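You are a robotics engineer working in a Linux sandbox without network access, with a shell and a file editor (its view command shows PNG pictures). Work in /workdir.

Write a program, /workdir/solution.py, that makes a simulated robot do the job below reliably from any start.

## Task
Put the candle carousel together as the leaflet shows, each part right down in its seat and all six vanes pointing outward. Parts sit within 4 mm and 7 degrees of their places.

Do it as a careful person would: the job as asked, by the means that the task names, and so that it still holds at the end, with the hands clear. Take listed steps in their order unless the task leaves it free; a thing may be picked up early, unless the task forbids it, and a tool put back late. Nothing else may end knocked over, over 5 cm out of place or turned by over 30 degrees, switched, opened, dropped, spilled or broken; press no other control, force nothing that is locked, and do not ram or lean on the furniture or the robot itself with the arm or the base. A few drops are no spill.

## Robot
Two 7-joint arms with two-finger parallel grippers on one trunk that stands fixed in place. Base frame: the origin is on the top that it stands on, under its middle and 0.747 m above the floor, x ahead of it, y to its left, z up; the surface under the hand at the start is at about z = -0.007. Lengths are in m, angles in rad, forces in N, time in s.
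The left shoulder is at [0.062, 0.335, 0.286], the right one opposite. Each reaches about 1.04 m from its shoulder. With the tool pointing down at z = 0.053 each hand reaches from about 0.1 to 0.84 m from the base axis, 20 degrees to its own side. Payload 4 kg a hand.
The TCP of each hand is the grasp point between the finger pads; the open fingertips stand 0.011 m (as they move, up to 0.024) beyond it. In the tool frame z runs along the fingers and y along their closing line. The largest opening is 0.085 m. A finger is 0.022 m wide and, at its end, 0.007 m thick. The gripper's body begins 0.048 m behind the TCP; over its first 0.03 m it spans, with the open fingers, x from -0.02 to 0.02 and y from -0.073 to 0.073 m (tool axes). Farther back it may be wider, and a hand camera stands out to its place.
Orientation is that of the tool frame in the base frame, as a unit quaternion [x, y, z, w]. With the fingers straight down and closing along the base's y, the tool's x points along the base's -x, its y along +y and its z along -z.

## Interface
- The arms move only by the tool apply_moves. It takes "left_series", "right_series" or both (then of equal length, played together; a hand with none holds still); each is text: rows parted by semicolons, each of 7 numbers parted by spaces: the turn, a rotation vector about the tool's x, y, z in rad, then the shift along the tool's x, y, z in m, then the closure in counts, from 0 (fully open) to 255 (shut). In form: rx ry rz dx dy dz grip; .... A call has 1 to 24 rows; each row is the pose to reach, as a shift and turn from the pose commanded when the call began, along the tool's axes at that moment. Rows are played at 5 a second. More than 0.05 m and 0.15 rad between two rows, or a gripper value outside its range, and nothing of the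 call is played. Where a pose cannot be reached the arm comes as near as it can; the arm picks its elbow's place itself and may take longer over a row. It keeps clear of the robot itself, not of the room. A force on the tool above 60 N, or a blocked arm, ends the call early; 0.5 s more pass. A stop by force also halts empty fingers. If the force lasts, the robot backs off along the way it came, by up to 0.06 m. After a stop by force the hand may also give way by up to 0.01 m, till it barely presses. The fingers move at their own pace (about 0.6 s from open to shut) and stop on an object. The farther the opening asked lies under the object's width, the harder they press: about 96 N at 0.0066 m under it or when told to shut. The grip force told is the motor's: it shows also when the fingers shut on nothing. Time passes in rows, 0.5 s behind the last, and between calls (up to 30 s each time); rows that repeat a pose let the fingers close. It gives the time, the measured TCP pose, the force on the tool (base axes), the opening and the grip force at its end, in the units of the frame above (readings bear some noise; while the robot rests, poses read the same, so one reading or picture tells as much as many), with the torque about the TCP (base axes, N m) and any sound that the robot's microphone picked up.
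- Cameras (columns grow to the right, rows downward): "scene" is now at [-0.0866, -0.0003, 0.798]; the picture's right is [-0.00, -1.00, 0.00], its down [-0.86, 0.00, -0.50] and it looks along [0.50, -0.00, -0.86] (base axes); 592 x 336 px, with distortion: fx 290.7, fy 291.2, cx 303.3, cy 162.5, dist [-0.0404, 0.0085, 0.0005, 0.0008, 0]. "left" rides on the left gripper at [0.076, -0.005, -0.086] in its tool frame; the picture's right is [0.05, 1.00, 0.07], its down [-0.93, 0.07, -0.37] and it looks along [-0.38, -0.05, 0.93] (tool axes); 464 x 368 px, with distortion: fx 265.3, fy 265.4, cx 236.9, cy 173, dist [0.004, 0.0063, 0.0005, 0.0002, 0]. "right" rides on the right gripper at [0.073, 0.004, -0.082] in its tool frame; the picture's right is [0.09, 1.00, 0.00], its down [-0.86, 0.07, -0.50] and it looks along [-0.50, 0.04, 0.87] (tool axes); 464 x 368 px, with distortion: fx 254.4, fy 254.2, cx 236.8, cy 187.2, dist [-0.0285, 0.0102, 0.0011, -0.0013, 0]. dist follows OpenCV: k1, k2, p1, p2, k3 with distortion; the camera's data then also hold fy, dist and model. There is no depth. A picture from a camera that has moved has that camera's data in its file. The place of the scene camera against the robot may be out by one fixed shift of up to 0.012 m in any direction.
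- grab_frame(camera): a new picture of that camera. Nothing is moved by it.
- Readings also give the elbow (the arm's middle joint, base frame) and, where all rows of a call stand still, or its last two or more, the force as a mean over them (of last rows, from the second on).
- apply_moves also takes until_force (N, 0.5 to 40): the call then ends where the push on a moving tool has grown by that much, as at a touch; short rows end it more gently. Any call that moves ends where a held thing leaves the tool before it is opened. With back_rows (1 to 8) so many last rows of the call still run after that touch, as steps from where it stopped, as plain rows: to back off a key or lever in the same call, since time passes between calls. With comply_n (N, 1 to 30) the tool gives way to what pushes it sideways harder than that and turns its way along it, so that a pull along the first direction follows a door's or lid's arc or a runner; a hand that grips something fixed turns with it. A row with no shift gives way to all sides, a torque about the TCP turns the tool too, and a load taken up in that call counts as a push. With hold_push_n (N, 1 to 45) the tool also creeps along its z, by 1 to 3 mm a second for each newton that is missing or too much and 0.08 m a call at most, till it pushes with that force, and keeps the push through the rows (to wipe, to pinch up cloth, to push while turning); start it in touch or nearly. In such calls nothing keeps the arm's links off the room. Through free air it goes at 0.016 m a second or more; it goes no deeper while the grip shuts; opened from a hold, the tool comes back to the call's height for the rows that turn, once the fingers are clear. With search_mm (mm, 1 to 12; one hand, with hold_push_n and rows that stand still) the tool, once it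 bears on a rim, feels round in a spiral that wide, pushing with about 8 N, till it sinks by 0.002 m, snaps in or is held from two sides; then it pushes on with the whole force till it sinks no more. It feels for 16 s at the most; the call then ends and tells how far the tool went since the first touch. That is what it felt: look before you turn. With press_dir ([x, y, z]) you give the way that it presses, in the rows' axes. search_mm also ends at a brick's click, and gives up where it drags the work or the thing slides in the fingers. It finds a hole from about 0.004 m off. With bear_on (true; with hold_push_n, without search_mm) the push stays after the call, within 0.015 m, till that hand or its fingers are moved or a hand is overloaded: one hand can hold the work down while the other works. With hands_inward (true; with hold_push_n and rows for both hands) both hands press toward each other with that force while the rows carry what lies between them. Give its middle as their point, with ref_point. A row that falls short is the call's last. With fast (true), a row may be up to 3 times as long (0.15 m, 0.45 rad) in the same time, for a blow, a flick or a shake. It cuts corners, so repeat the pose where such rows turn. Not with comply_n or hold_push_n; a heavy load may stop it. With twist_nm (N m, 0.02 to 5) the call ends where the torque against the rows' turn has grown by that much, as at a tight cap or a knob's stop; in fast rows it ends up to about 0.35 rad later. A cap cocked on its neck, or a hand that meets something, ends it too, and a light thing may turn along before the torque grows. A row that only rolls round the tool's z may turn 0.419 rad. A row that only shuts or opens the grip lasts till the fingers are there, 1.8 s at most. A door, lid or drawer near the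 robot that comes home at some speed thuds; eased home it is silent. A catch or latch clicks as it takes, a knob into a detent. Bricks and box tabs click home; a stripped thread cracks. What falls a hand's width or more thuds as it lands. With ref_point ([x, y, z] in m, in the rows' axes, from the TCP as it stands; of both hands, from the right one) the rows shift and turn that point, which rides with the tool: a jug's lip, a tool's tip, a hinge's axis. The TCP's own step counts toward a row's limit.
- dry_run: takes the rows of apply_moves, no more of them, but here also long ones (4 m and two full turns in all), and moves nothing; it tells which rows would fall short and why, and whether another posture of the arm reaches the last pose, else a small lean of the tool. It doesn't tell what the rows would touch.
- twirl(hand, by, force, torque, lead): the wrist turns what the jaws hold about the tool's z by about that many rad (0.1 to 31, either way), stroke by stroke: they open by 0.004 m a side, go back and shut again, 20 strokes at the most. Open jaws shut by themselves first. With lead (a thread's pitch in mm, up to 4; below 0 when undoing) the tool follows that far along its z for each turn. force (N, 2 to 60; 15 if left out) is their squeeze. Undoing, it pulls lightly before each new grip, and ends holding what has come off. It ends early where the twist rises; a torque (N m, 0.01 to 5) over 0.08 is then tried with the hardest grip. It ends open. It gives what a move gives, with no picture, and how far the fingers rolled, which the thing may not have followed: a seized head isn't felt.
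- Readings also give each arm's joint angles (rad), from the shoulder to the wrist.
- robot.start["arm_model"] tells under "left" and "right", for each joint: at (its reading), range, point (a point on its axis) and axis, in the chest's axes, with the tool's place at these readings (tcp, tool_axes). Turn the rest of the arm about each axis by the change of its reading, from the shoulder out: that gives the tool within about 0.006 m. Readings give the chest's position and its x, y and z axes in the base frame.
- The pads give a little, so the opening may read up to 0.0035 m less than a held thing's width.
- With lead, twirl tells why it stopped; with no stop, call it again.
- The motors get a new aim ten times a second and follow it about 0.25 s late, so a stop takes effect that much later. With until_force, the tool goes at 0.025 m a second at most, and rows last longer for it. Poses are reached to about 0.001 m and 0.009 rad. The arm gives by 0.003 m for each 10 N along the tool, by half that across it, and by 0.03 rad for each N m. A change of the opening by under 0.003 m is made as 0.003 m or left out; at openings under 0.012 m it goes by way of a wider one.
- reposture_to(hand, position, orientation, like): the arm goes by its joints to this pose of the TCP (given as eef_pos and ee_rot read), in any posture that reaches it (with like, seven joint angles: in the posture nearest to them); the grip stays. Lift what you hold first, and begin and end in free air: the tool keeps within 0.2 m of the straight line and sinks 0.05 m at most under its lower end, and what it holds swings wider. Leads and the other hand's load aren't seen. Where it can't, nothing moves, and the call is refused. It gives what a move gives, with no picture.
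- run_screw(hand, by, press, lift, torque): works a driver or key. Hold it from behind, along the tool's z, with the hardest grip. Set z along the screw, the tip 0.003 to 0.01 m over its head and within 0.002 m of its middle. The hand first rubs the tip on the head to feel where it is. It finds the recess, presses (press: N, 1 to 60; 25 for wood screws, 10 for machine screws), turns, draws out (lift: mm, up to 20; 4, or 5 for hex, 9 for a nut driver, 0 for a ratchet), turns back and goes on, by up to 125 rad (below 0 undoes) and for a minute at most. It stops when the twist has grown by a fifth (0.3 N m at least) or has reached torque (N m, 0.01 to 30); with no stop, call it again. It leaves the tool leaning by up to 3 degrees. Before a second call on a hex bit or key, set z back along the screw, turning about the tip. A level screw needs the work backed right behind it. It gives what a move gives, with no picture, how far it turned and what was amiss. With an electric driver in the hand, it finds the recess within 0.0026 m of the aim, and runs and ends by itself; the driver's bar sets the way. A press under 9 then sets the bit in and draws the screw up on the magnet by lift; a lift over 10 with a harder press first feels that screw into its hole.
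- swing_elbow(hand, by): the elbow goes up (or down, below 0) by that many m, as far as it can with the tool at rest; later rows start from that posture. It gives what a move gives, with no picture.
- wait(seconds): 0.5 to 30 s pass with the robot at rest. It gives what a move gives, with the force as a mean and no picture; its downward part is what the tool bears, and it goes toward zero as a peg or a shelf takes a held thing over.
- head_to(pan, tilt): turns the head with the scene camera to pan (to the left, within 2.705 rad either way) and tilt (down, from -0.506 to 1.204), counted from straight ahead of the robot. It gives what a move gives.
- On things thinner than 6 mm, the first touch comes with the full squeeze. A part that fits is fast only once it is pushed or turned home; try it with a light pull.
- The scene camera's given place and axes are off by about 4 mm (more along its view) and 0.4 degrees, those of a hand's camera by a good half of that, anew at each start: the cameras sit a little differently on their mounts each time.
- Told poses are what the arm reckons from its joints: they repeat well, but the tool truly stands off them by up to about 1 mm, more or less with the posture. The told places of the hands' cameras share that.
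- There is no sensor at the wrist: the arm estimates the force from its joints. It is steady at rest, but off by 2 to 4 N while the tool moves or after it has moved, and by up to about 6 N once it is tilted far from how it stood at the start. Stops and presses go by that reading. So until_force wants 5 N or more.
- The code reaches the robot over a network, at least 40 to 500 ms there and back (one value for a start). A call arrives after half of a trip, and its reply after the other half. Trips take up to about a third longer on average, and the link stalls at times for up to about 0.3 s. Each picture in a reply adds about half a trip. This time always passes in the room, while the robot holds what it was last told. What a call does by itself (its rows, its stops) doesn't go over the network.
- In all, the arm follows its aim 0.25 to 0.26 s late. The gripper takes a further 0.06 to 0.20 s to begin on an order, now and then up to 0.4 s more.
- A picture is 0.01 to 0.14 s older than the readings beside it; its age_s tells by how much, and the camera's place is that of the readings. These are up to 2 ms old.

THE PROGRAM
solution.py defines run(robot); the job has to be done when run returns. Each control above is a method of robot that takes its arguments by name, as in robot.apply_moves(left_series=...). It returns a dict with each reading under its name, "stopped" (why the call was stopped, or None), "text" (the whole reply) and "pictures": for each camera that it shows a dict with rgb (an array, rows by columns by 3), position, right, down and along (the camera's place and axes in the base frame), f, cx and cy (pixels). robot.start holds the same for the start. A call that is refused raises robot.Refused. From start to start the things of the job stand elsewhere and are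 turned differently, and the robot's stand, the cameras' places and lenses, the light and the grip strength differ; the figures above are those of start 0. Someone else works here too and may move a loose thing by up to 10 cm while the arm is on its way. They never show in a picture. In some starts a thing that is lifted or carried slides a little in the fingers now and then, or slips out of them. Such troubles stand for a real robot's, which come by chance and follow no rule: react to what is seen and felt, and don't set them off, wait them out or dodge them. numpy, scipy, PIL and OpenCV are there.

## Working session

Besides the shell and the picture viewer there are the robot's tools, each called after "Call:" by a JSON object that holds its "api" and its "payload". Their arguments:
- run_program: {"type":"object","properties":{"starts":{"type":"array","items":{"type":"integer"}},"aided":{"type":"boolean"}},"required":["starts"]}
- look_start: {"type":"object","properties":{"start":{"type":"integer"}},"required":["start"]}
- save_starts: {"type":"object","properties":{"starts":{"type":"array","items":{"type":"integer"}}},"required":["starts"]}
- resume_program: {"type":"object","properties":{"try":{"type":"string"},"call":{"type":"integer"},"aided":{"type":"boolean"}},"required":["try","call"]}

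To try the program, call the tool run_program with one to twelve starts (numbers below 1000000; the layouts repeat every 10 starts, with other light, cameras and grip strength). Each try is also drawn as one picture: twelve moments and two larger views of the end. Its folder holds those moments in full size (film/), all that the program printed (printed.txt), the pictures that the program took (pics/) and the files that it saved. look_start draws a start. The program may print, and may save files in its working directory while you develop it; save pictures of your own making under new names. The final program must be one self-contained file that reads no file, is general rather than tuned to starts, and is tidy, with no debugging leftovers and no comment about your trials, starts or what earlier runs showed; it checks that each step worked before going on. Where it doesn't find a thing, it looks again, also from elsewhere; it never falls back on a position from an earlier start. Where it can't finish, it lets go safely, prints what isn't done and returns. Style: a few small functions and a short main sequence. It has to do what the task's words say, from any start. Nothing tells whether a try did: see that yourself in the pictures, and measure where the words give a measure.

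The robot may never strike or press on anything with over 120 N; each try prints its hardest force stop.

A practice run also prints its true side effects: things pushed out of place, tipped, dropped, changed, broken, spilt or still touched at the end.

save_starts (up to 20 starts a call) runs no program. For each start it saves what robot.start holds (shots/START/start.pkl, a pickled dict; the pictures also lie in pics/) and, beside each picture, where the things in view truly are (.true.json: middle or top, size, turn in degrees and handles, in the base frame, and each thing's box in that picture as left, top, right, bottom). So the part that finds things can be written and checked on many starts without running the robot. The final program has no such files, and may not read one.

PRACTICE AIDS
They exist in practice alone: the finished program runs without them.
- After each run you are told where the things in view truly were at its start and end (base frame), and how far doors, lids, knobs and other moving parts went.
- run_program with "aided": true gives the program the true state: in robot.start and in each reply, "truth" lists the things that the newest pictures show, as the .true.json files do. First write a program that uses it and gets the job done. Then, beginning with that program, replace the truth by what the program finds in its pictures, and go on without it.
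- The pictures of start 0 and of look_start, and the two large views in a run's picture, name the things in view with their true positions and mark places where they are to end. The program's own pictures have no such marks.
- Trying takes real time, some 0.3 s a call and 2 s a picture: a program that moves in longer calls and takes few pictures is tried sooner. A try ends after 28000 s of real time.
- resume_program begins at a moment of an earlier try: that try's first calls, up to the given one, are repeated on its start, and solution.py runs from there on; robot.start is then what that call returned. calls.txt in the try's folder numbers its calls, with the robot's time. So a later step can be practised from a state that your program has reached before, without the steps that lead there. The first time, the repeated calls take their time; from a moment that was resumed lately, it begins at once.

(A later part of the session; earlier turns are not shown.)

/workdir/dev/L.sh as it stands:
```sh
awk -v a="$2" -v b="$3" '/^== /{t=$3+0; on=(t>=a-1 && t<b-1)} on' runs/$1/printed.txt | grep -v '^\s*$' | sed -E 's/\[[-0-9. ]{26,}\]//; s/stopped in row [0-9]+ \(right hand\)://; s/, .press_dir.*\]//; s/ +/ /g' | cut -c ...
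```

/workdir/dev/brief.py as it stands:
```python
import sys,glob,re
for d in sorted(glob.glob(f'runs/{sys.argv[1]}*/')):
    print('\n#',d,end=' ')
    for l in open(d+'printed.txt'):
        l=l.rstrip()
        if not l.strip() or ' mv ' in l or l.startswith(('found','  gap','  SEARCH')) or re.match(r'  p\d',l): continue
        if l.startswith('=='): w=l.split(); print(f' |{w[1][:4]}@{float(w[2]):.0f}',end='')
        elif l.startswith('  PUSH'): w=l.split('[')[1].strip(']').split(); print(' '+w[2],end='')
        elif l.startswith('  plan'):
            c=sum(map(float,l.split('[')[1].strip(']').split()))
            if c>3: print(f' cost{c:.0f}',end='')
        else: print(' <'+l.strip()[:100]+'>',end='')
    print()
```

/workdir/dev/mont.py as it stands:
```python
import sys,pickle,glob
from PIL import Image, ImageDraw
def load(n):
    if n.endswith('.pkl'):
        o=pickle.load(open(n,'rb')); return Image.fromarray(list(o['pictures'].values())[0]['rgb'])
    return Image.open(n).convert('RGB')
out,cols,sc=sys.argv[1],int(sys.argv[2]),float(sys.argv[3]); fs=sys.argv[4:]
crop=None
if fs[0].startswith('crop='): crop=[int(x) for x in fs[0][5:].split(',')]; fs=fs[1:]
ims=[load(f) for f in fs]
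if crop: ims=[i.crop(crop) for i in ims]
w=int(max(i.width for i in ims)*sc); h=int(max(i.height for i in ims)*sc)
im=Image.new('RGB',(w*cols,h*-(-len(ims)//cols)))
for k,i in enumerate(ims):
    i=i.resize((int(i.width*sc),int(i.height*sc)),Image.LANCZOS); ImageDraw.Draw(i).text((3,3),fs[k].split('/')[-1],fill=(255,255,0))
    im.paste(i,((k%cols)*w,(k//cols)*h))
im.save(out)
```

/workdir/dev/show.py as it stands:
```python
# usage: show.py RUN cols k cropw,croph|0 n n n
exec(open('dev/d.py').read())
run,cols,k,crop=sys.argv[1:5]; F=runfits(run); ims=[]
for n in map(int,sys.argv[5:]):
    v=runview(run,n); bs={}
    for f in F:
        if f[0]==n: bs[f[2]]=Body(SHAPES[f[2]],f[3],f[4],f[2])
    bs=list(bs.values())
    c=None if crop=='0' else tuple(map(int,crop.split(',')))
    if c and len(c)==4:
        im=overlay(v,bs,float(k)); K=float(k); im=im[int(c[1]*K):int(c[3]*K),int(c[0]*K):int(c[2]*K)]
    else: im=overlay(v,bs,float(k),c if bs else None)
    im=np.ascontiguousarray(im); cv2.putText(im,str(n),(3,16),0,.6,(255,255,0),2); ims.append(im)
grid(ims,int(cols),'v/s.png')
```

Call:
{"api": "run_program", "payload": {"starts": [40,41,42,43,44,45,46,48], "aided": true}}

```text
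start 40: the program ran to its end; ended at 573 s after 376 calls; force stops 0; side effects: none; picture: runs/010_start40/film.png
truly, at the start (base frame, m): carousel base middle [0.391, -0.154, 0.013], turned 137.0 degrees; turntable middle [0.209, -0.06, 0.066], turned 142.0 degrees; toy fir middle [0.165, 0.245, 0.021], turned 160.0 degrees; toy snowman middle [0.337, 0.068, 0.02], turned -177.0 degrees; turned post middle [0.417, 0.069, 0.055], turned 99.0 degrees; turned post middle [0.374, 0.015, 0.055], turned 115.0 degrees; cross beam middle [0.555, -0.102, -0.002], turned 142.0 degrees; small candle middle [0.259, 0.102, 0.025], turned 96.0 degrees; small candle middle [0.361, 0.183, 0.025], turned 116.0 degrees; small candle middle [0.375, 0.125, 0.025], turned 95.0 degrees; small candle middle [0.316, 0.167, 0.025], turned 140.0 degrees; vane hub middle [0.484, -0.326, 0.005], turned -156.0 degrees; vane middle [0.698, -0.294, 0.013], turned -46.0 degrees; vane middle [0.661, -0.33, 0.013], turned -46.0 degrees; vane middle [0.623, -0.366, 0.013], turned -46.0 degrees; vane middle [0.586, -0.401, 0.013], turned -46.0 degrees
truly, at the end (base frame, m): carousel base middle [0.389, -0.153, 0.013], turned 137.0 degrees; turntable middle [0.389, -0.153, 0.085], turned 111.0 degrees; toy snowman middle [0.36, -0.164, 0.047], turned 158.0 degrees; turned post middle [0.442, -0.202, 0.071], turned 65.0 degrees; turned post middle [0.336, -0.104, 0.071], turned 74.0 degrees; cross beam middle [0.389, -0.153, 0.124], turned 137.0 degrees; small candle middle [0.372, -0.225, 0.044], turned -18.0 degrees; small candle middle [0.318, -0.174, 0.044], turned -150.0 degrees; small candle middle [0.406, -0.081, 0.044], turned -42.0 degrees; small candle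 middle [0.46, -0.131, 0.044], turned 82.0 degrees; vane hub middle [0.389, -0.153, 0.153], turned -114.0 degrees; vane middle [0.698, -0.294, 0.013], turned -46.0 degrees; vane middle [0.661, -0.33, 0.013], turned -46.0 degrees; vane middle [0.623, -0.366, 0.013], turned -46.0 degrees

start 41: the program ran to its end; ended at 740 s after 408 calls; force stops 0; side effects: none; picture: runs/010_start41/film.png
truly, at the start (base frame, m): carousel base middle [0.416, -0.053, 0.018], turned 146.0 degrees; turntable middle [0.205, 0.044, 0.073], turned 164.0 degrees; toy fir middle [0.159, 0.152, 0.027], turned -58.0 degrees; toy snowman middle [0.124, -0.099, 0.026], turned 76.0 degrees; turned post middle [0.332, 0.106, 0.062], turned 157.0 degrees; turned post middle [0.41, 0.163, 0.062], turned 121.0 degrees; cross beam middle [0.538, 0.043, 0.003], turned 143.0 degrees; small candle middle [0.363, 0.151, 0.031], turned 129.0 degrees; small candle middle [0.262, 0.178, 0.031], turned 129.0 degrees; small candle middle [0.327, 0.244, 0.031], turned 141.0 degrees; small candle middle [0.304, 0.159, 0.031], turned 167.0 degrees; vane hub middle [0.528, -0.196, 0.01], turned -47.0 degrees; vane middle [0.768, -0.17, 0.019], turned -46.0 degrees; vane middle [0.729, -0.208, 0.019], turned -46.0 degrees; vane middle [0.69, -0.245, 0.019], turned -46.0 degrees; vane middle [0.651, -0.282, 0.019], turned -46.0 degrees
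truly, at the end (base frame, m): carousel base middle [0.416, -0.053, 0.018], turned 146.0 degrees; turntable middle [0.416, -0.053, 0.094], turned -156.0 degrees; toy fir middle [0.403, -0.024, 0.055], turned -28.0 degrees; toy snowman middle [0.428, -0.082, 0.054], turned 36.0 degrees; turned post middle [0.478, -0.095, 0.079], turned 114.0 degrees; turned post middle [0.354, -0.01, 0.079], turned 81.0 degrees; cross beam middle [0.417, -0.052, 0.134], turned 146.0 degrees; small candle middle [0.411, -0.13, 0.05], turned 129.0 degrees; small candle middle [0.485, -0.019, 0.05], turned 71.0 degrees; small candle middle [0.347, -0.086, 0.05], turned 153.0 degrees; small candle middle [0.422, 0.024, 0.05], turned 57.0 degrees; vane hub middle [0.416, -0.053, 0.164], turned 10.0 degrees; vane middle [0.768, -0.17, 0.019], turned -46.0 degrees; vane middle [0.729, -0.208, 0.019], turned -46.0 degrees; vane middle [0.69, -0.245, 0.019], turned -46.0 degrees; vane middle [0.651, -0.282, 0.019], turned -46.0 degrees

start 42: the program ran to its end; ended at 612 s after 374 calls; force stops 0; side effects: none; picture: runs/010_start42/film.png
truly, at the start (base frame, m): carousel base middle [0.389, -0.102, 0.014], turned 127.0 degrees; turntable middle [0.198, 0.04, 0.067], turned 150.0 degrees; toy fir middle [0.217, -0.204, 0.023], turned 32.0 degrees; toy snowman middle [0.191, 0.189, 0.022], turned 158.0 degrees; turned post middle [0.325, 0.063, 0.056], turned 142.0 degrees; turned post middle [0.26, 0.144, 0.056], turned 163.0 degrees; cross beam middle [0.565, 0.002, 0.0], turned 117.0 degrees; small candle middle [0.436, 0.146, 0.027], turned 166.0 degrees; small candle middle [0.365, 0.198, 0.027], turned 107.0 degrees; small candle middle [0.334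, 0.13, 0.027], turned 165.0 degrees; small candle middle [0.306, 0.245, 0.027], turned 159.0 degrees; vane hub middle [0.488, -0.244, 0.006], turned 172.0 degrees; vane middle [0.727, -0.356, 0.001], turned 32.0 degrees; vane middle [0.716, -0.2, 0.015], turned -44.0 degrees; vane middle [0.68, -0.237, 0.015], turned -44.0 degrees; vane middle [0.644, -0.274, 0.015], turned -44.0 degrees
truly, at the end (base frame, m): carousel base middle [0.388, -0.103, 0.014], turned 127.0 degrees; turntable middle [0.388, -0.103, 0.087], turned 139.0 degrees; toy fir middle [0.408, -0.08, 0.05], turned 26.0 degrees; toy snowman middle [0.368, -0.126, 0.048], turned 132.0 degrees; turned post middle [0.431, -0.16, 0.073], turned 81.0 degrees; turned post middle [0.345, -0.045, 0.073], turned 158.0 degrees; cross beam middle [0.388, -0.102, 0.125], turned -53.0 degrees; small candle middle [0.462, -0.094, 0.045], turned 77.0 degrees; small candle middle [0.359, -0.17, 0.045], turned 150.0 degrees; small candle middle [0.315, -0.111, 0.045], turned 84.0 degrees; small candle middle [0.417, -0.035, 0.045], turned 153.0 degrees; vane hub middle [0.388, -0.103, 0.154], turned -54.0 degrees; vane middle [0.727, -0.356, 0.001], turned 32.0 degrees; vane middle [0.716, -0.2, 0.015], turned -44.0 degrees; vane middle [0.68, -0.237, 0.015], turned -44.0 degrees; vane middle [0.644, -0.274, 0.015], turned -44.0 degrees

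start 43: the program ran to its end; ended at 298 s after 124 calls; force stops 0; side effects: cc table is still touched; picture: runs/010_start43/film.png
truly, at the start (base frame, m): carousel base middle [0.383, -0.082, 0.019], turned -58.0 degrees; turntable middle [0.096, -0.105, 0.076], turned 62.0 degrees; toy fir middle [0.237, 0.193, 0.028], turned 108.0 degrees; toy snowman middle [0.143, 0.045, 0.027], turned -69.0 degrees; turned post middle [0.414, 0.103, 0.064], turned 171.0 degrees; turned post middle [0.228, 0.066, 0.064], turned 142.0 degrees; cross beam middle [0.573, 0.0, 0.004], turned 138.0 degrees; small candle middle [0.258, 0.131, 0.032], turned 165.0 degrees; small candle middle [0.32, 0.142, 0.032], turned 127.0 degrees; small candle middle [0.33, 0.101, 0.032], turned 104.0 degrees; small candle middle [0.279, 0.244, 0.032], turned 125.0 degrees; vane hub middle [0.584, -0.161, 0.011], turned -142.0 degrees; vane middle [0.769, -0.173, 0.02], turned -46.0 degrees; vane middle [0.729, -0.211, 0.02], turned -46.0 degrees; vane middle [0.689, -0.249, 0.02], turned -46.0 degrees; vane middle [0.649, -0.288, 0.02], turned -46.0 degrees
truly, at the end (base frame, m): carousel base middle [0.383, -0.082, 0.019], turned -58.0 degrees; turntable middle [0.434, -0.14, 0.283], turned 82.0 degrees; toy fir middle [0.237, 0.193, 0.028], turned 108.0 degrees; toy snowman middle [0.143, 0.045, 0.027], turned -69.0 degrees; turned post middle [0.414, 0.103, 0.064], turned 171.0 degrees; turned post middle [0.228, 0.066, 0.064], turned 142.0 degrees; cross beam middle [0.573, 0.0, 0.004], turned 138.0 degrees; small candle middle [0.258, 0.131, 0.032], turned 165.0 degrees; small candle middle [0.32, 0.142, 0.032], turned 127.0 degrees; small candle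 middle [0.33, 0.101, 0.032], turned 104.0 degrees; small candle middle [0.279, 0.244, 0.032], turned 125.0 degrees; vane hub middle [0.584, -0.161, 0.011], turned -142.0 degrees; vane middle [0.769, -0.173, 0.02], turned -46.0 degrees; vane middle [0.689, -0.249, 0.02], turned -46.0 degrees; vane middle [0.649, -0.288, 0.02], turned -46.0 degrees; vane middle [0.609, -0.326, 0.02], turned -46.0 degrees

start 44: the program ran to its end; ended at 687 s after 395 calls; force stops 0; side effects: none; picture: runs/010_start44/film.png
truly, at the start (base frame, m): carousel base middle [0.449, -0.05, 0.013], turned 154.0 degrees; turntable middle [0.155, -0.133, 0.068], turned -155.0 degrees; toy fir middle [0.187, 0.209, 0.022], turned -134.0 degrees; toy snowman middle [0.281, 0.182, 0.02], turned -28.0 degrees; turned post middle [0.332, 0.051, 0.056], turned 113.0 degrees; turned post middle [0.356, 0.101, 0.056], turned 126.0 degrees; cross beam middle [0.527, 0.083, -0.002], turned -36.0 degrees; small candle middle [0.431, 0.192, 0.026], turned 134.0 degrees; small candle middle [0.373, 0.134, 0.026], turned 110.0 degrees; small candle middle [0.314, 0.217, 0.026], turned 176.0 degrees; small candle middle [0.23, 0.202, 0.026], turned 158.0 degrees; vane hub middle [0.661, -0.071, 0.004], turned -1.0 degrees; vane middle [0.874, -0.239, -0.001], turned -77.0 degrees; vane middle [0.735, -0.175, 0.014], turned -39.0 degrees; vane middle [0.701, -0.217, 0.014], turned -39.0 degrees; vane middle [0.667, -0.258, 0.014], turned -39.0 degrees
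truly, at the end (base frame, m): carousel base middle [0.449, -0.05, 0.013], turned 154.0 degrees; turntable middle [0.449, -0.05, 0.088], turned 162.0 degrees; toy fir middle [0.459, -0.02, 0.05], turned 73.0 degrees; toy snowman middle [0.439, -0.081, 0.048], turned -82.0 degrees; turned post middle [0.382, -0.017, 0.073], turned 84.0 degrees; turned post middle [0.516, -0.083, 0.073], turned 98.0 degrees; cross beam middle [0.45, -0.05, 0.128], turned -26.0 degrees; small candle middle [0.513, -0.007, 0.045], turned 73.0 degrees; small candle middle [0.444, 0.026, 0.045], turned 128.0 degrees; small candle middle [0.455, -0.126, 0.045], turned 64.0 degrees; small candle middle [0.386, -0.093, 0.045], turned 82.0 degrees; vane hub middle [0.449, -0.05, 0.158], turned 13.0 degrees; vane middle [0.874, -0.239, -0.001], turned -77.0 degrees; vane middle [0.735, -0.175, 0.014], turned -39.0 degrees; vane middle [0.701, -0.217, 0.014], turned -39.0 degrees; vane middle [0.667, -0.258, 0.014], turned -39.0 degrees

start 45: the program ran to its end; ended at 785 s after 531 calls; force stops 0; side effects: none; picture: runs/010_start45/film.png
truly, at the start (base frame, m): carousel base middle [0.34, -0.17, 0.013], turned 118.0 degrees; turntable middle [0.137, -0.064, 0.069], turned -52.0 degrees; toy fir middle [0.059, 0.078, 0.022], turned 149.0 degrees; toy snowman middle [0.129, 0.077, 0.021], turned 95.0 degrees; turned post middle [0.288, 0.035, 0.058], turned 159.0 degrees; turned post middle [0.207, 0.071, 0.058], turned 160.0 degrees; cross beam middle [0.432, -0.01, -0.002], turned -37.0 degrees; small candle middle [0.337, 0.062, 0.026], turned 162.0 degrees; small candle middle [0.263, 0.004, 0.026], turned 104.0 degrees; small candle middle [0.265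, 0.066, 0.026], turned 173.0 degrees; small candle middle [0.254, 0.155, 0.026], turned 131.0 degrees; vane hub middle [0.598, -0.117, 0.005], turned -99.0 degrees; vane middle [0.765, -0.234, -0.001], turned -26.0 degrees; vane middle [0.663, -0.244, 0.014], turned -40.0 degrees; vane middle [0.628, -0.286, 0.014], turned -40.0 degrees; vane middle [0.593, -0.329, 0.014], turned -40.0 degrees
truly, at the end (base frame, m): carousel base middle [0.344, -0.169, 0.013], turned 118.0 degrees; turntable middle [0.344, -0.169, 0.09], turned -4.0 degrees; toy fir middle [0.346, -0.137, 0.051], turned 170.0 degrees; toy snowman middle [0.341, -0.202, 0.049], turned -50.0 degrees; turned post middle [0.38, -0.237, 0.075], turned 94.0 degrees; turned post middle [0.309, -0.102, 0.075], turned 148.0 degrees; cross beam middle [0.345, -0.169, 0.131], turned -62.0 degrees; small candle middle [0.386, -0.103, 0.046], turned 124.0 degrees; small candle middle [0.266, -0.166, 0.046], turned -22.0 degrees; small candle middle [0.303, -0.235, 0.046], turned 70.0 degrees; small candle middle [0.423, -0.172, 0.046], turned 112.0 degrees; vane hub middle [0.344, -0.169, 0.162], turned -164.0 degrees; vane middle [0.765, -0.234, -0.001], turned -26.0 degrees; vane middle [0.663, -0.244, 0.014], turned -40.0 degrees

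start 46: the program ran to its end; ended at 829 s after 490 calls; force stops 0; side effects: none; picture: runs/010_start46/film.png
truly, at the start (base frame, m): carousel base middle [0.414, -0.212, 0.011], turned -9.0 degrees; turntable middle [0.191, -0.073, 0.065], turned -1.0 degrees; toy fir middle [0.158, 0.077, 0.02], turned 135.0 degrees; toy snowman middle [0.259, 0.079, 0.019], turned 9.0 degrees; turned post middle [0.285, 0.022, 0.054], turned 121.0 degrees; turned post middle [0.212, 0.043, 0.054], turned 168.0 degrees; cross beam middle [0.443, 0.025, -0.004], turned -34.0 degrees; small candle middle [0.399, -0.003, 0.024], turned 161.0 degrees; small candle middle [0.311, 0.073, 0.024], turned 121.0 degrees; small candle middle [0.189, 0.132, 0.024], turned 157.0 degrees; small candle middle [0.079, 0.149, 0.024], turned 165.0 degrees; vane hub middle [0.563, -0.074, 0.003], turned -149.0 degrees; vane middle [0.773, -0.219, 0.012], turned -45.0 degrees; vane middle [0.736, -0.257, 0.012], turned -45.0 degrees; vane middle [0.698, -0.294, 0.012], turned -45.0 degrees; vane middle [0.661, -0.332, 0.012], turned -45.0 degrees
truly, at the end (base frame, m): carousel base middle [0.413, -0.211, 0.011], turned -9.0 degrees; turntable middle [0.413, -0.211, 0.085], turned -21.0 degrees; toy fir middle [0.424, -0.182, 0.047], turned 127.0 degrees; toy snowman middle [0.402, -0.24, 0.046], turned 170.0 degrees; turned post middle [0.34, -0.2, 0.071], turned 124.0 degrees; cross beam middle [0.413, -0.211, 0.125], turned -9.0 degrees; small candle middle [0.441, -0.282, 0.043], turned 107.0 degrees; small candle middle [0.461, -0.152, 0.043], turned 84.0 degrees; small candle middle [0.386, -0.141, 0.043], turned 72.0 degrees; small candle middle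 [0.366, -0.27, 0.043], turned 131.0 degrees; vane hub middle [0.413, -0.211, 0.155], turned -135.0 degrees; vane middle [0.477, -0.229, 0.166], turned -15.0 degrees; vane middle [0.397, -0.147, 0.166], turned 105.0 degrees; vane middle [0.46, -0.164, 0.166], turned 45.0 degrees; vane middle [0.366, -0.258, 0.167], turned -135.0 degrees; vane middle [0.35, -0.194, 0.167], turned 165.0 degrees

start 48: the program ran to its end; ended at 626 s after 374 calls; force stops 0; side effects: none; picture: runs/010_start48/film.png
truly, at the start (base frame, m): carousel base middle [0.403, -0.11, 0.011], turned 148.0 degrees; turntable middle [0.185, -0.07, 0.068], turned 32.0 degrees; toy fir middle [0.107, 0.252, 0.021], turned 100.0 degrees; toy snowman middle [0.238, 0.11, 0.019], turned -120.0 degrees; turned post middle [0.275, 0.047, 0.056], turned 177.0 degrees; turned post middle [0.187, 0.054, 0.056], turned 153.0 degrees; cross beam middle [0.475, 0.034, -0.004], turned 150.0 degrees; small candle middle [0.341, 0.09, 0.025], turned 120.0 degrees; small candle middle [0.298, 0.126, 0.025], turned 148.0 degrees; small candle middle [0.191, 0.116, 0.025], turned 123.0 degrees; small candle middle [0.24, 0.17, 0.025], turned 112.0 degrees; vane hub middle [0.619, -0.076, 0.003], turned -16.0 degrees; vane middle [0.843, -0.253, -0.003], turned -27.0 degrees; vane middle [0.721, -0.243, 0.012], turned -43.0 degrees; vane middle [0.684, -0.283, 0.012], turned -43.0 degrees; vane middle [0.646, -0.323, 0.012], turned -43.0 degrees
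truly, at the end (base frame, m): carousel base middle [0.404, -0.114, 0.011], turned 148.0 degrees; turntable middle [0.404, -0.114, 0.088], turned 29.0 degrees; toy fir middle [0.388, -0.086, 0.049], turned -86.0 degrees; toy snowman middle [0.42, -0.143, 0.048], turned 165.0 degrees; turned post middle [0.469, -0.154, 0.073], turned 136.0 degrees; turned post middle [0.339, -0.074, 0.073], turned 127.0 degrees; cross beam middle [0.405, -0.114, 0.129], turned 148.0 degrees; small candle middle [0.335, -0.151, 0.044], turned 123.0 degrees; small candle middle [0.473, -0.077, 0.044], turned 12.0 degrees; small candle middle [0.402, -0.192, 0.044], turned 111.0 degrees; small candle middle [0.406, -0.036, 0.044], turned 85.0 degrees; vane hub middle [0.404, -0.114, 0.16], turned 1.0 degrees; vane middle [0.843, -0.253, -0.003], turned -27.0 degrees; vane middle [0.721, -0.243, 0.012], turned -43.0 degrees; vane middle [0.684, -0.283, 0.012], turned -43.0 degrees
```

```bash
cd /workdir && python dev/brief.py 010
```

```text
# runs/010_start40/  |turn@0 <calibrated [0.67 0.47 0.45] 0.963 [ 391.67 -153.26   -7.76]> -0.1 |fir@128 -1.2 |snow@165 cost4 1.3 |cand@197 -1. |cand@232 -0.6 |cand@269 9.5 -0.4 |cand@303 -0.9 |post@336 0.9 |post@371 0.1 |beam@399 0.7 |hub@426 18.3 18. 1.1 <hub: the hub is not where it was seen> |hub@461 <hub: no loose hub is found> |hub@481 <hub: no loose hub is found> |hub@512 <hub: no loose hub is found> |hub@541 <hub: no loose hub is found> <GAVE UP the hub could not be seated>

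# runs/010_start41/  |turn@0 <calibrated [0.67 0.48 0.48] 0.998 [416.22 -52.25  -2.37]> <turntable: the turntable is not where it was seen> |turn@113 cost4 0. |fir@201 <REFUSED it found no way there; nothing moved [[ 1.26  1.03  0.    0.55 -0.09  2.08 -0.19]]> 7.1 -1.1 |snow@246 9.4 7.7 9.7 8.4 9.8 0.5 |cand@302 -1. |cand@342 -0.6 |cand@378 -0.9 |cand@419 -0.3 |post@454 0. |post@491 0.8 |beam@527 0.3 |hub@562 18.5 18.6 0.7 <hub: the hub is not where it was seen> |hub@608 <hub: no loose hub is found> |hub@632 <hub: no loose hub is found> |hub@667 <hub: no loose hub is found> |hub@703 <hub: no loose hub is found> <GAVE UP the hub could not be seated>

# runs/010_start42/  |turn@0 <calibrated [0.62 0.43 0.44] 0.961 [ 388.95 -101.65   -5.93]> 0.8 |fir@136 <REFUSED it found no way there; nothing moved [[ 0.64  1.05 -0.    0.53  0.01  2.08  0.02]]> -0.5 |snow@171 cost3 1.1 |cand@205 -0.2 |cand@240 -2. |cand@276 -0.8 |cand@310 -0.5 |post@342 1.4 |post@377 2.1 |beam@410 0.3 |hub@448 17.6 17.3 0.5 <hub: the hub is not where it was seen> |hub@496 <hub: no loose hub is found> |hub@516 <hub: no loose hub is found> |hub@548 <hub: no loose hub is found> |hub@580 <hub: no loose hub is found> <GAVE UP the hub could not be seated>

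# runs/010_start43/  |turn@0 <calibrated [0.66 0.47 0.46] 1.03 [383.05 -81.67  -1.88]> <REFUSED it found no way there; nothing moved [[ 0.22  1.02  0.    0.54 -0.4   2.39 -0.53]]> <turntable: the base is not where it was seen> |turn@124 <REFUSED it found no way there; nothing moved [[ 0.22  1.02  0.    0.53 -0.4   2.39 -0.53]]> <turntable: the base is not where it was seen> |turn@167 <REFUSED it found no way there; nothing moved [[ 0.22  1.02  0.    0.53 -0.4   2.39 -0.53]]> <turntable: the base is not where it was seen> |turn@210 <REFUSED it found no way there; nothing moved [[ 0.22  1.02  0.    0.53 -0.4   2.39 -0.53]]> <turntable: the base is not where it was seen> |turn@254 <REFUSED it found no way there; nothing moved [[ 0.22  1.02  0.    0.53 -0.4   2.39 -0.53]]> <turntable: the base is not where it was seen> <GAVE UP the turntable could not be seated>

# runs/010_start44/  |turn@0 <calibrated [0.68 0.49 0.48] 0.992 [449.47 -49.5   -7.17]> -0.1 |fir@139 <REFUSED it found no way there; nothing moved [[ 0.74  1.05 -0.    0.54  0.08  2.08  0.17]]> 0.2 |snow@182 <snowman: the fingers met something beside the snowman> |snow@199 cost3 0.9 |cand@282 -1.4 |cand@318 -0.3 |cand@352 -0.6 |cand@388 -0.2 |post@425 0.9 |post@459 0.9 |beam@491 0.6 |hub@522 1.9 <hub: the hub is not where it was seen> |hub@558 <hub: no loose hub is found> |hub@581 <hub: no loose hub is found> |hub@616 <hub: no loose hub is found> |hub@652 <hub: no loose hub is found> <GAVE UP the hub could not be seated>

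# runs/010_start45/  |turn@0 <calibrated [0.68 0.5  0.49] 1.017 [ 339.76 -169.89   -7.24]> 3.6 3.8 3.7 3.6 3.7 3.8 3.5 3.5 3.4 3.3 3.2 3.1 2.8 |fir@167 cost5 9.2 -0.4 |snow@204 <REFUSED it found no way there; nothing moved [[ 1.36  1.04  0.    0.54 -0.04  2.09 -0.07]]> 10.4 10. 10.2 8.5 8.2 0.9 |cand@252 -0.7 |cand@285 -0.7 |cand@314 -0.5 |cand@356 -0.7 |post@389 1. |post@419 1.2 |beam@448 5.7 5.9 5.8 5.7 5.7 6.1 6. 5.6 6. 6. 5.9 5.5 5.8 5.5 5.4 5.5 6.1 5.6 5.6 5.4 5.6 5.6 4.5 4.3 4.3 4.3 4.2 4.4 4. 3.9 3.9 4. 3.9 <beam: it does not go down into its seat> |beam@572 0.3 |hub@638 1.3 <hub: the hub is not where it was seen> |hub@673 <hub: no loose hub is found> |hub@692 <hub: no loose hub is found> |hub@722 <hub: no loose hub is found> |hub@753 <hub: no loose hub is found> <GAVE UP the hub could not be seated>

# runs/010_start46/  |turn@0 <calibrated [0.67 0.48 0.49] 0.985 [ 413.31 -211.26   -9.85]> -0.4 |fir@138 10.4 1.5 |snow@181 9.3 7.6 9. 9.3 0.7 |cand@232 -0.7 |cand@273 11.4 11.2 0.5 |cand@314 0.2 |cand@350 -0.5 |post@387 0.9 |post@424 0.8 |beam@458 <beam: the beam is not where it was seen> |beam@465 0.4 |hub@539 1.8 |vane@571 -0.5 |vane@610 0.1 |vane@656 0. |vane@705 cost3 0.9 |vane@745 -0.2 |vane@786 cost5 -0.1

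# runs/010_start48/  |turn@0 <calibrated [0.67 0.47 0.47] 1.017 [ 403.06 -109.69   -9.38]> -0. |fir@138 cost4 <REFUSED it found no way there; nothing moved [[ 1.06  0.75 -0.    1.13  0.31  1.68  0.64]]> 7.5 7.3 -0.7 |snow@189 cost4 1.5 |cand@225 -0.6 |cand@266 0.7 |cand@301 -0.8 |cand@336 -0.6 |post@371 -1.6 |post@405 1. |beam@437 1. |hub@469 1.9 <hub: the hub is not where it was seen> |hub@502 <hub: no loose hub is found> |hub@526 <hub: no loose hub is found> |hub@560 <hub: no loose hub is found> |hub@593 <hub: no loose hub is found> <GAVE UP the hub could not be seated>
```

View /workdir/runs/010_start40/film.png

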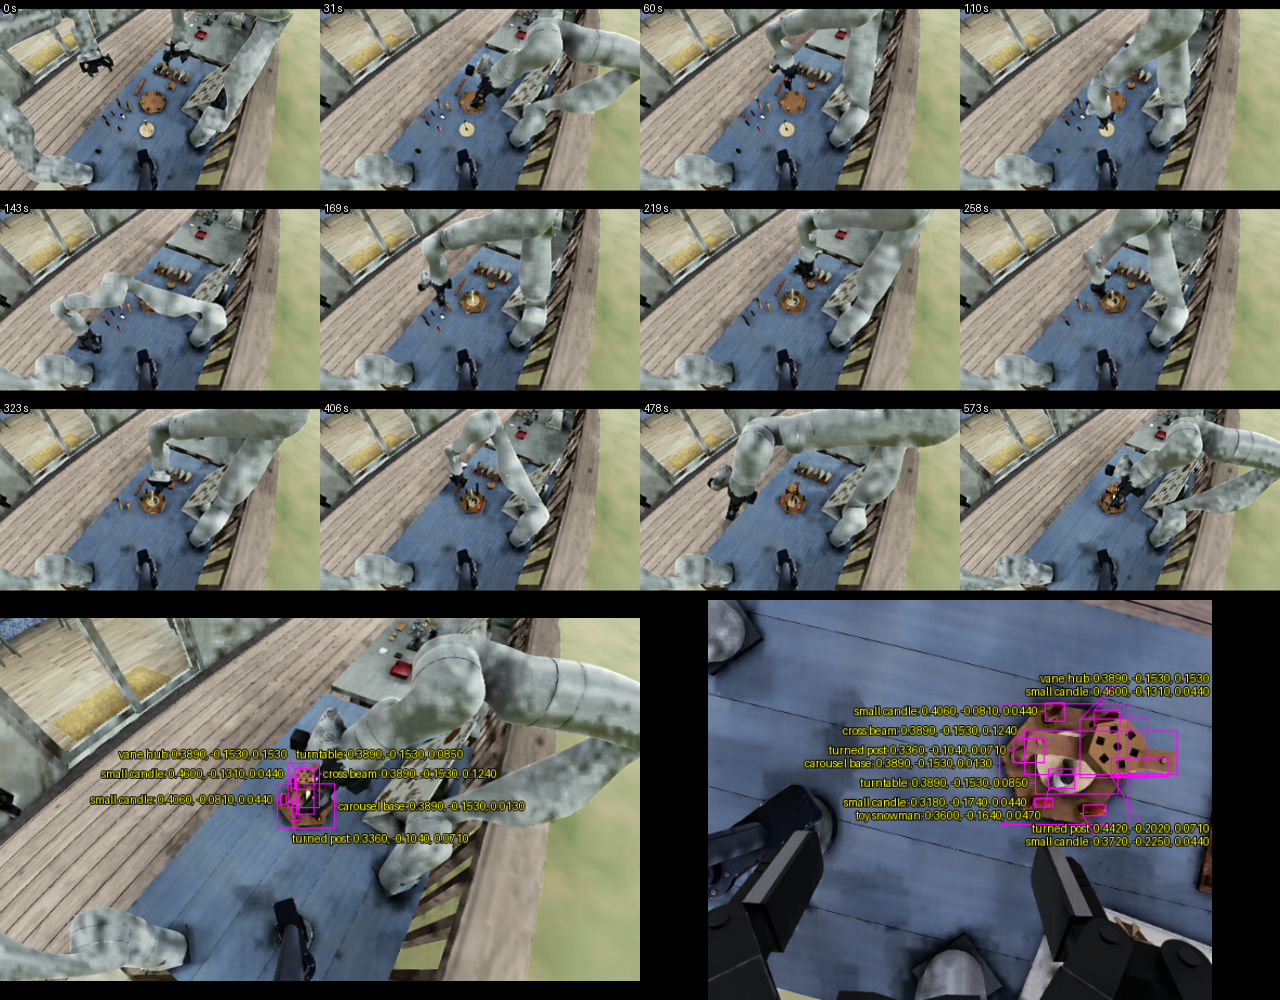

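```bash
cd /workdir && bash dev/L.sh 010_start40 426 461 170; for s in 41 42 44 45 46 48; do grep -E "carrier hub|approach hub" runs/010_start$s/printed.txt | head -4; done
```

```text
== hub 426.1
 mv t=431 [ 484. -325. 217.] e [ 0.2 -0. -0.1] [ 0. 0.1 -0.2] F [-0.4, 1.2, 0.4] gap 85.2 swing 
 plan hub [0. 0. 0.]
 mv t=433 [ 484. -325. 217.] e [ 0.2 0.1 -0.2] [0. 0.1 0.1] F [-0.4, 0.5, 0.6] gap 85.2 swing 
 p105 approach hub q 0.74 0.65 [-0.3 -0.9 0.2] [-0. 0. -0.]
 mv t=435 [ 484. -325. 60.] e [-0.1 0.3 -0.6] [0. 0.2 0.2] F [-0.7, 0.5, 1.1] gap 70.3 
 p106 approach hub q 0.76 0.67 [-0.1 -0. 0.1] [0. 0. 0.]
 mv t=438 [ 483. -325. 15.] e [-0.5 0.4 -0.4] [0. 0.1 0.2] F [0.2, 0.1, -0.1] gap 70.3 {'until_force': 6} 
 mv t=439 [ 484. -325. 16.] e [-0.2 0.4 0.1] [-0. -0. 0.2] F [0.0, 0.3, 0.0] gap 53.5 
 gap 0.0535 0.0535
 p107 in hand hub q 0.67 0.00 [-0.2 -0.1 0.1] [-0. 0. -0.1]
 mv t=441 [ 484. -325. 41.] e [0. 0.5 0.2] [-0. -0. 0.2] F [-0.1, 0.7, -2.0] gap 53.5 
 p108 in hand hub q 0.38 0.00 [ 0. -0. -0.] [ 0. 0. -0.]
 mv t=443 [ 484. -325. 218.] e [-0.1 0.2 0.8] [-0. -0. 0.2] F [0.0, 0.5, 0.9] gap 53.5 
 mv t=445 [ 389. -151. 217.] e [-0.6 0.3 0. ] [-0.1 -0.1 0. ] F [-0.7, 0.0, 1.5] gap 53.5 swing 
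 p109 in hand hub q 0.37 0.00 [ 0. -0. -0.] [ 0. 0. -0.]
 p109 carrier base q 0.56 0.56 [-0.1 0.1 -0.2] [-0. -0. -0.]
 mv t=447 [ 389. -152. 212.] e [0.2 0.2 0.1] [-0.1 0. 0.1] F [-1.2, -0.2, 1.2] gap 53.5 
 p110 in hand hub q 0.51 0.00 [ 0. -0. -0.] [ 0. 0. -0.]
 p110 carrier turntable q 0.65 0.00 [0.8 0.3 0.2] [0.4 0.5 0.1]
 mv t=448 [ 391. -153. 188.] e [-0.4 -0.1 0.1] [ 0.1 -0.1 -0. ] F [0.1, 1.0, -0.4] gap 53.5 {'until_force': 7} 
 p111 in hand hub q 0.53 0.00 [ 0. -0. 0.] [ 0. -0. -0.]
 p111 carrier turntable q 0.61 0.00 [-0.2 -0. 0. ] [-0.5 0.5 0.1]
 mv t=450 [ 392. -151. 187.] e [-0.4 0.1 -0.2] [-0. -0.1 0. ] F [0.1, 0.9, -1.8] gap 53.5 {'until_force': 7} 
 mv t=451 [ 392. -152. 181.] e [ 0.1 -0.5 25.3] [ 0.1 -0.2 0. ] F [-0.2, 0.1, 0.4] gap 53.5 {'until_force': 7} the force on the tool changed by as much as was asked; the 
 PUSH hub 0 [ 0.1 -0.5 18.3]
 mv t=452 [ 393. -150. 184.] e [-0.3 0.7 0.1] [-0.3 0.5 -0.1] F [-0.2, -0.3, 0.4] gap 53.5 
 mv t=453 [ 394. -150. 181.] e [ 0.4 0.9 25. ] [-0.3 0.4 -0.1] F [-0.5, 0.6, 0.4] gap 53.5 {'until_force': 7} the force on the tool changed by as much as was asked; the c
 PUSH hub 1 [ 1.4 1.6 18. ]
 mv t=454 [ 390. -152. 184.] e [-0.6 0.1 -0.1] [ 0.1 -0.1 -0.1] F [-0.5, 0.8, -0.2] gap 53.5 
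 mv t=456 [ 391. -152. 164.] e [ 0.3 -0.2 8.1] [ 0.1 -0.1 -0.1] F [-0.5, 2.2, 1.1] gap 53.5 {'until_force': 7} the force on the tool changed by as much as was asked; the 
 PUSH hub 2 [-0.7 -0.9 1.1]
 mv t=458 [ 391. -152. 164.] e [-0.1 -0. -0.1] [-0. -0. 0.] F [-0.6, 2.2, 0.6] gap 62.4 
 mv t=459 [ 391. -152. 184.] e [-0.8 -0.2 0.3] [0. 0. 0.] F [-0.7, 1.5, -1.5] gap 62.4 
 mv t=460 [ 390. -153. 224.] e [-1.3 -0.5 0.4] [-0.1 -0.1 0. ] F [-0.5, 0.9, 0.2] gap 62.4 
 mv t=461 [ 390. -153. 224.] e [-1.3 -0.5 0.1] [ 0. -0. 0.] F [-0.4, 1.2, -0.1] gap 85.2 
 p114 carrier hub q 0.11 0.00 [ 0.2 -0.4 -0.1] [-0.3 0.1 0.1]
hub: the hub is not where it was seen
  p114 approach hub q 0.81 0.66 [-0.5 -0.3  0.4] [-0.  -0.   0.1]
  p115 approach hub q 0.80 0.66 [ 0.1 -0.1  0.2] [-0. -0.  0.]
  p123 carrier hub q 0.16 0.00 [0.6 0.1 0.2] [ 0.1 -0.6 -0.7]
  p104 approach hub q 0.65 0.71 [ 0.  -0.6  0.8] [-0.  0.  0.]
  p105 approach hub q 0.68 0.72 [ 0.2  0.1 -0.1] [-0.   0.   0.1]
  p113 carrier hub q 0.16 0.00 [-1.8 -1.7  0.3] [-0.4 -0.  -0.1]
  p113 approach hub q 0.82 0.66 [0.3 0.  0.3] [ 0.  -0.  -0.2]
  p114 approach hub q 0.81 0.68 [-0.3 -0.1 -0.4] [0.  0.  0.2]
  p121 carrier hub q 0.15 0.00 [0.8 0.1 0.1] [-0.2 -0.1 -1.6]
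  p130 approach hub q 0.84 0.61 [-0.1 -0.2  0.2] [ 0. -0. -0.]
  p131 approach hub q 0.82 0.65 [ 0.1 -0.3 -0.1] [ 0.  -0.   0.1]
  p138 carrier hub q 0.16 0.00 [-1.4  0.6  0.3] [0.3 0.2 0.1]
  p116 approach hub q 0.80 0.67 [-0.6 -0.3  0.3] [-0.  -0.  -0.2]
  p117 approach hub q 0.79 0.70 [ 0.1 -0.1  0.1] [-0.   0.   0.2]
  p124 carrier hub q 0.73 0.00 [-1.7 -0.6  1.2] [-0.3  0.5  3.2]
  p130 carrier hub q 0.74 0.00 [ 0.4 -0.1  0.3] [ 0.  -0.2  0.2]
  p105 approach hub q 0.80 0.54 [ 0.3 -0.4  0.3] [ 0.  -0.   0.2]
  p106 approach hub q 0.79 0.68 [-0.3 -0.1  0.2] [ 0.  -0.  -0.1]
  p113 carrier hub q 0.13 0.00 [-0.2 -0.3  0.3] [-0.1 -0.2  0.6]
```

```bash
cd /workdir && python dev/show.py 010_start40 3 1.0 0 110 111 114 && cp v/s.png v/a.png && python dev/show.py 010_start41 3 1.0 0 120 121 123 && python dev/mont.py v/m.png 1 1 v/a.png v/s.png
```

```text
(no output)
```

View /workdir/v/m.png

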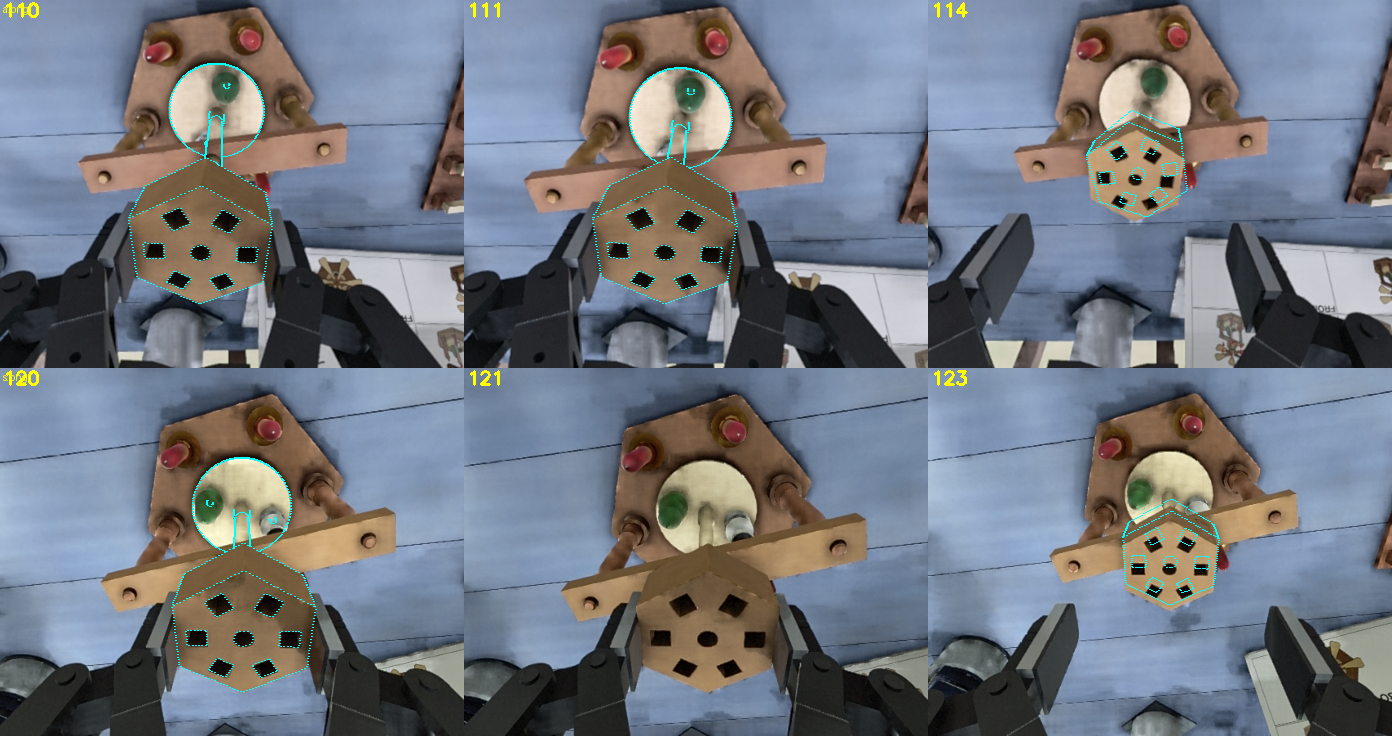

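```bash
cd /workdir && cat dev/slides.py; python dev/slides.py 010_start45 | cut -c1-220; grep -E "in hand (turntable|beam)" runs/010_start45/printed.txt | head -30
```

```text
exec(open('dev/d.py').read())
for d in sorted(glob.glob(f'runs/{sys.argv[1]}*/')):
    if not os.path.exists(d+'fits.pkl'): continue
    run=d[5:-1]; F=runfits(run); print('\n#',run,end=''); last=None; seen=set()
    for f in F:
        if f[1]=='approach': last=None
        if f[1]!='in hand' or f[0] in seen: continue
        seen.add(f[0]); o=pickle.load(open(d+'p%03d.pkl'%f[0],'rb'))
        c=[t for t in o['truth'] or [] if NAMES.get(t['name'])==f[2] and np.linalg.norm(t['centre']-o['T'][:3,3])<.08]
        if not c: continue
        t=min(c,key=lambda t:np.linalg.norm(t['centre']-o['T'][:3,3])); p=moved(inv(o['T']),np.array(t['centre']))/MM
        if last is None: print(f' |{f[2][:4]}{f[0]}',end=''); last=(p,t['tilt'])
        elif np.abs(p-last[0]).max()>1.5 or abs(t['tilt']-last[1])>1.5: print(f' p{f[0]}',(p-last[0]).round(1),f'tilt {last[1]}>{t["tilt"]}',end=''); last=(p,t['tilt'])

# 010_start45 |turn15 p18 [1.  0.6 3. ] tilt 0>0 |fir28 |snow38 |cand49 |cand58 |cand67 |cand76 |post85 |post94 |beam103 p105 [-0.1  0.7  5. ] tilt 0>0 |beam122 |hub132
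  p15 in hand turntable q 0.60 0.00 [-0.3  0.1  0.1] [-0.   0.1  0. ]
  p16 in hand turntable q 0.39 0.00 [-0. -0.  0.] [ 0. -0.  0.]
  p17 in hand turntable q 0.53 0.00 [ 0. -0. -0.] [ 0. -0.  0.]
  p18 in hand turntable q 0.22 0.00 [ 0. -0.  0.] [0. 0. 0.]
  p19 in hand turntable q 0.30 0.00 [-0. -0.  0.] [-0. -0.  0.]
  p21 in hand turntable q 0.20 0.00 [ 0. -0.  0.] [0. 0. 0.]
  p22 in hand turntable q 0.21 0.00 [ 0. -0.  0.] [0. 0. 0.]
  p103 in hand beam q 0.62 0.00 [-0.  -0.2  0.4] [-0.  -0.1  0. ]
  p104 in hand beam q 0.33 0.00 [-0. -0. -0.] [ 0. -0. -0.]
  p105 in hand beam q 0.25 0.00 [-0. -0.  0.] [ 0.  0. -0.]
  p106 in hand beam q 0.16 0.00 [0. 0. 0.] [ 0.  0. -0.]
  p107 in hand beam q 0.21 0.00 [0. 0. 0.] [ 0.  0. -0.]
  p109 in hand beam q 0.20 0.00 [0. 0. 0.] [ 0.  0. -0.]
  p110 in hand beam q 0.24 0.00 [ 0.  0. -0.] [ 0.  0. -0.]
  p122 in hand beam q 0.61 0.00 [-0.2  0.2  0.6] [-0.  -0.1  0. ]
  p123 in hand beam q 0.43 0.00 [0. 0. 0.] [-0.  0.  0.]
  p124 in hand beam q 0.45 0.00 [0. 0. 0.] [-0.  0.  0.]
  p125 in hand beam q 0.45 0.00 [0. 0. 0.] [-0.  0.  0.]
  p126 in hand beam q 0.41 0.00 [-0. -0. -0.] [ 0. -0. -0.]
```

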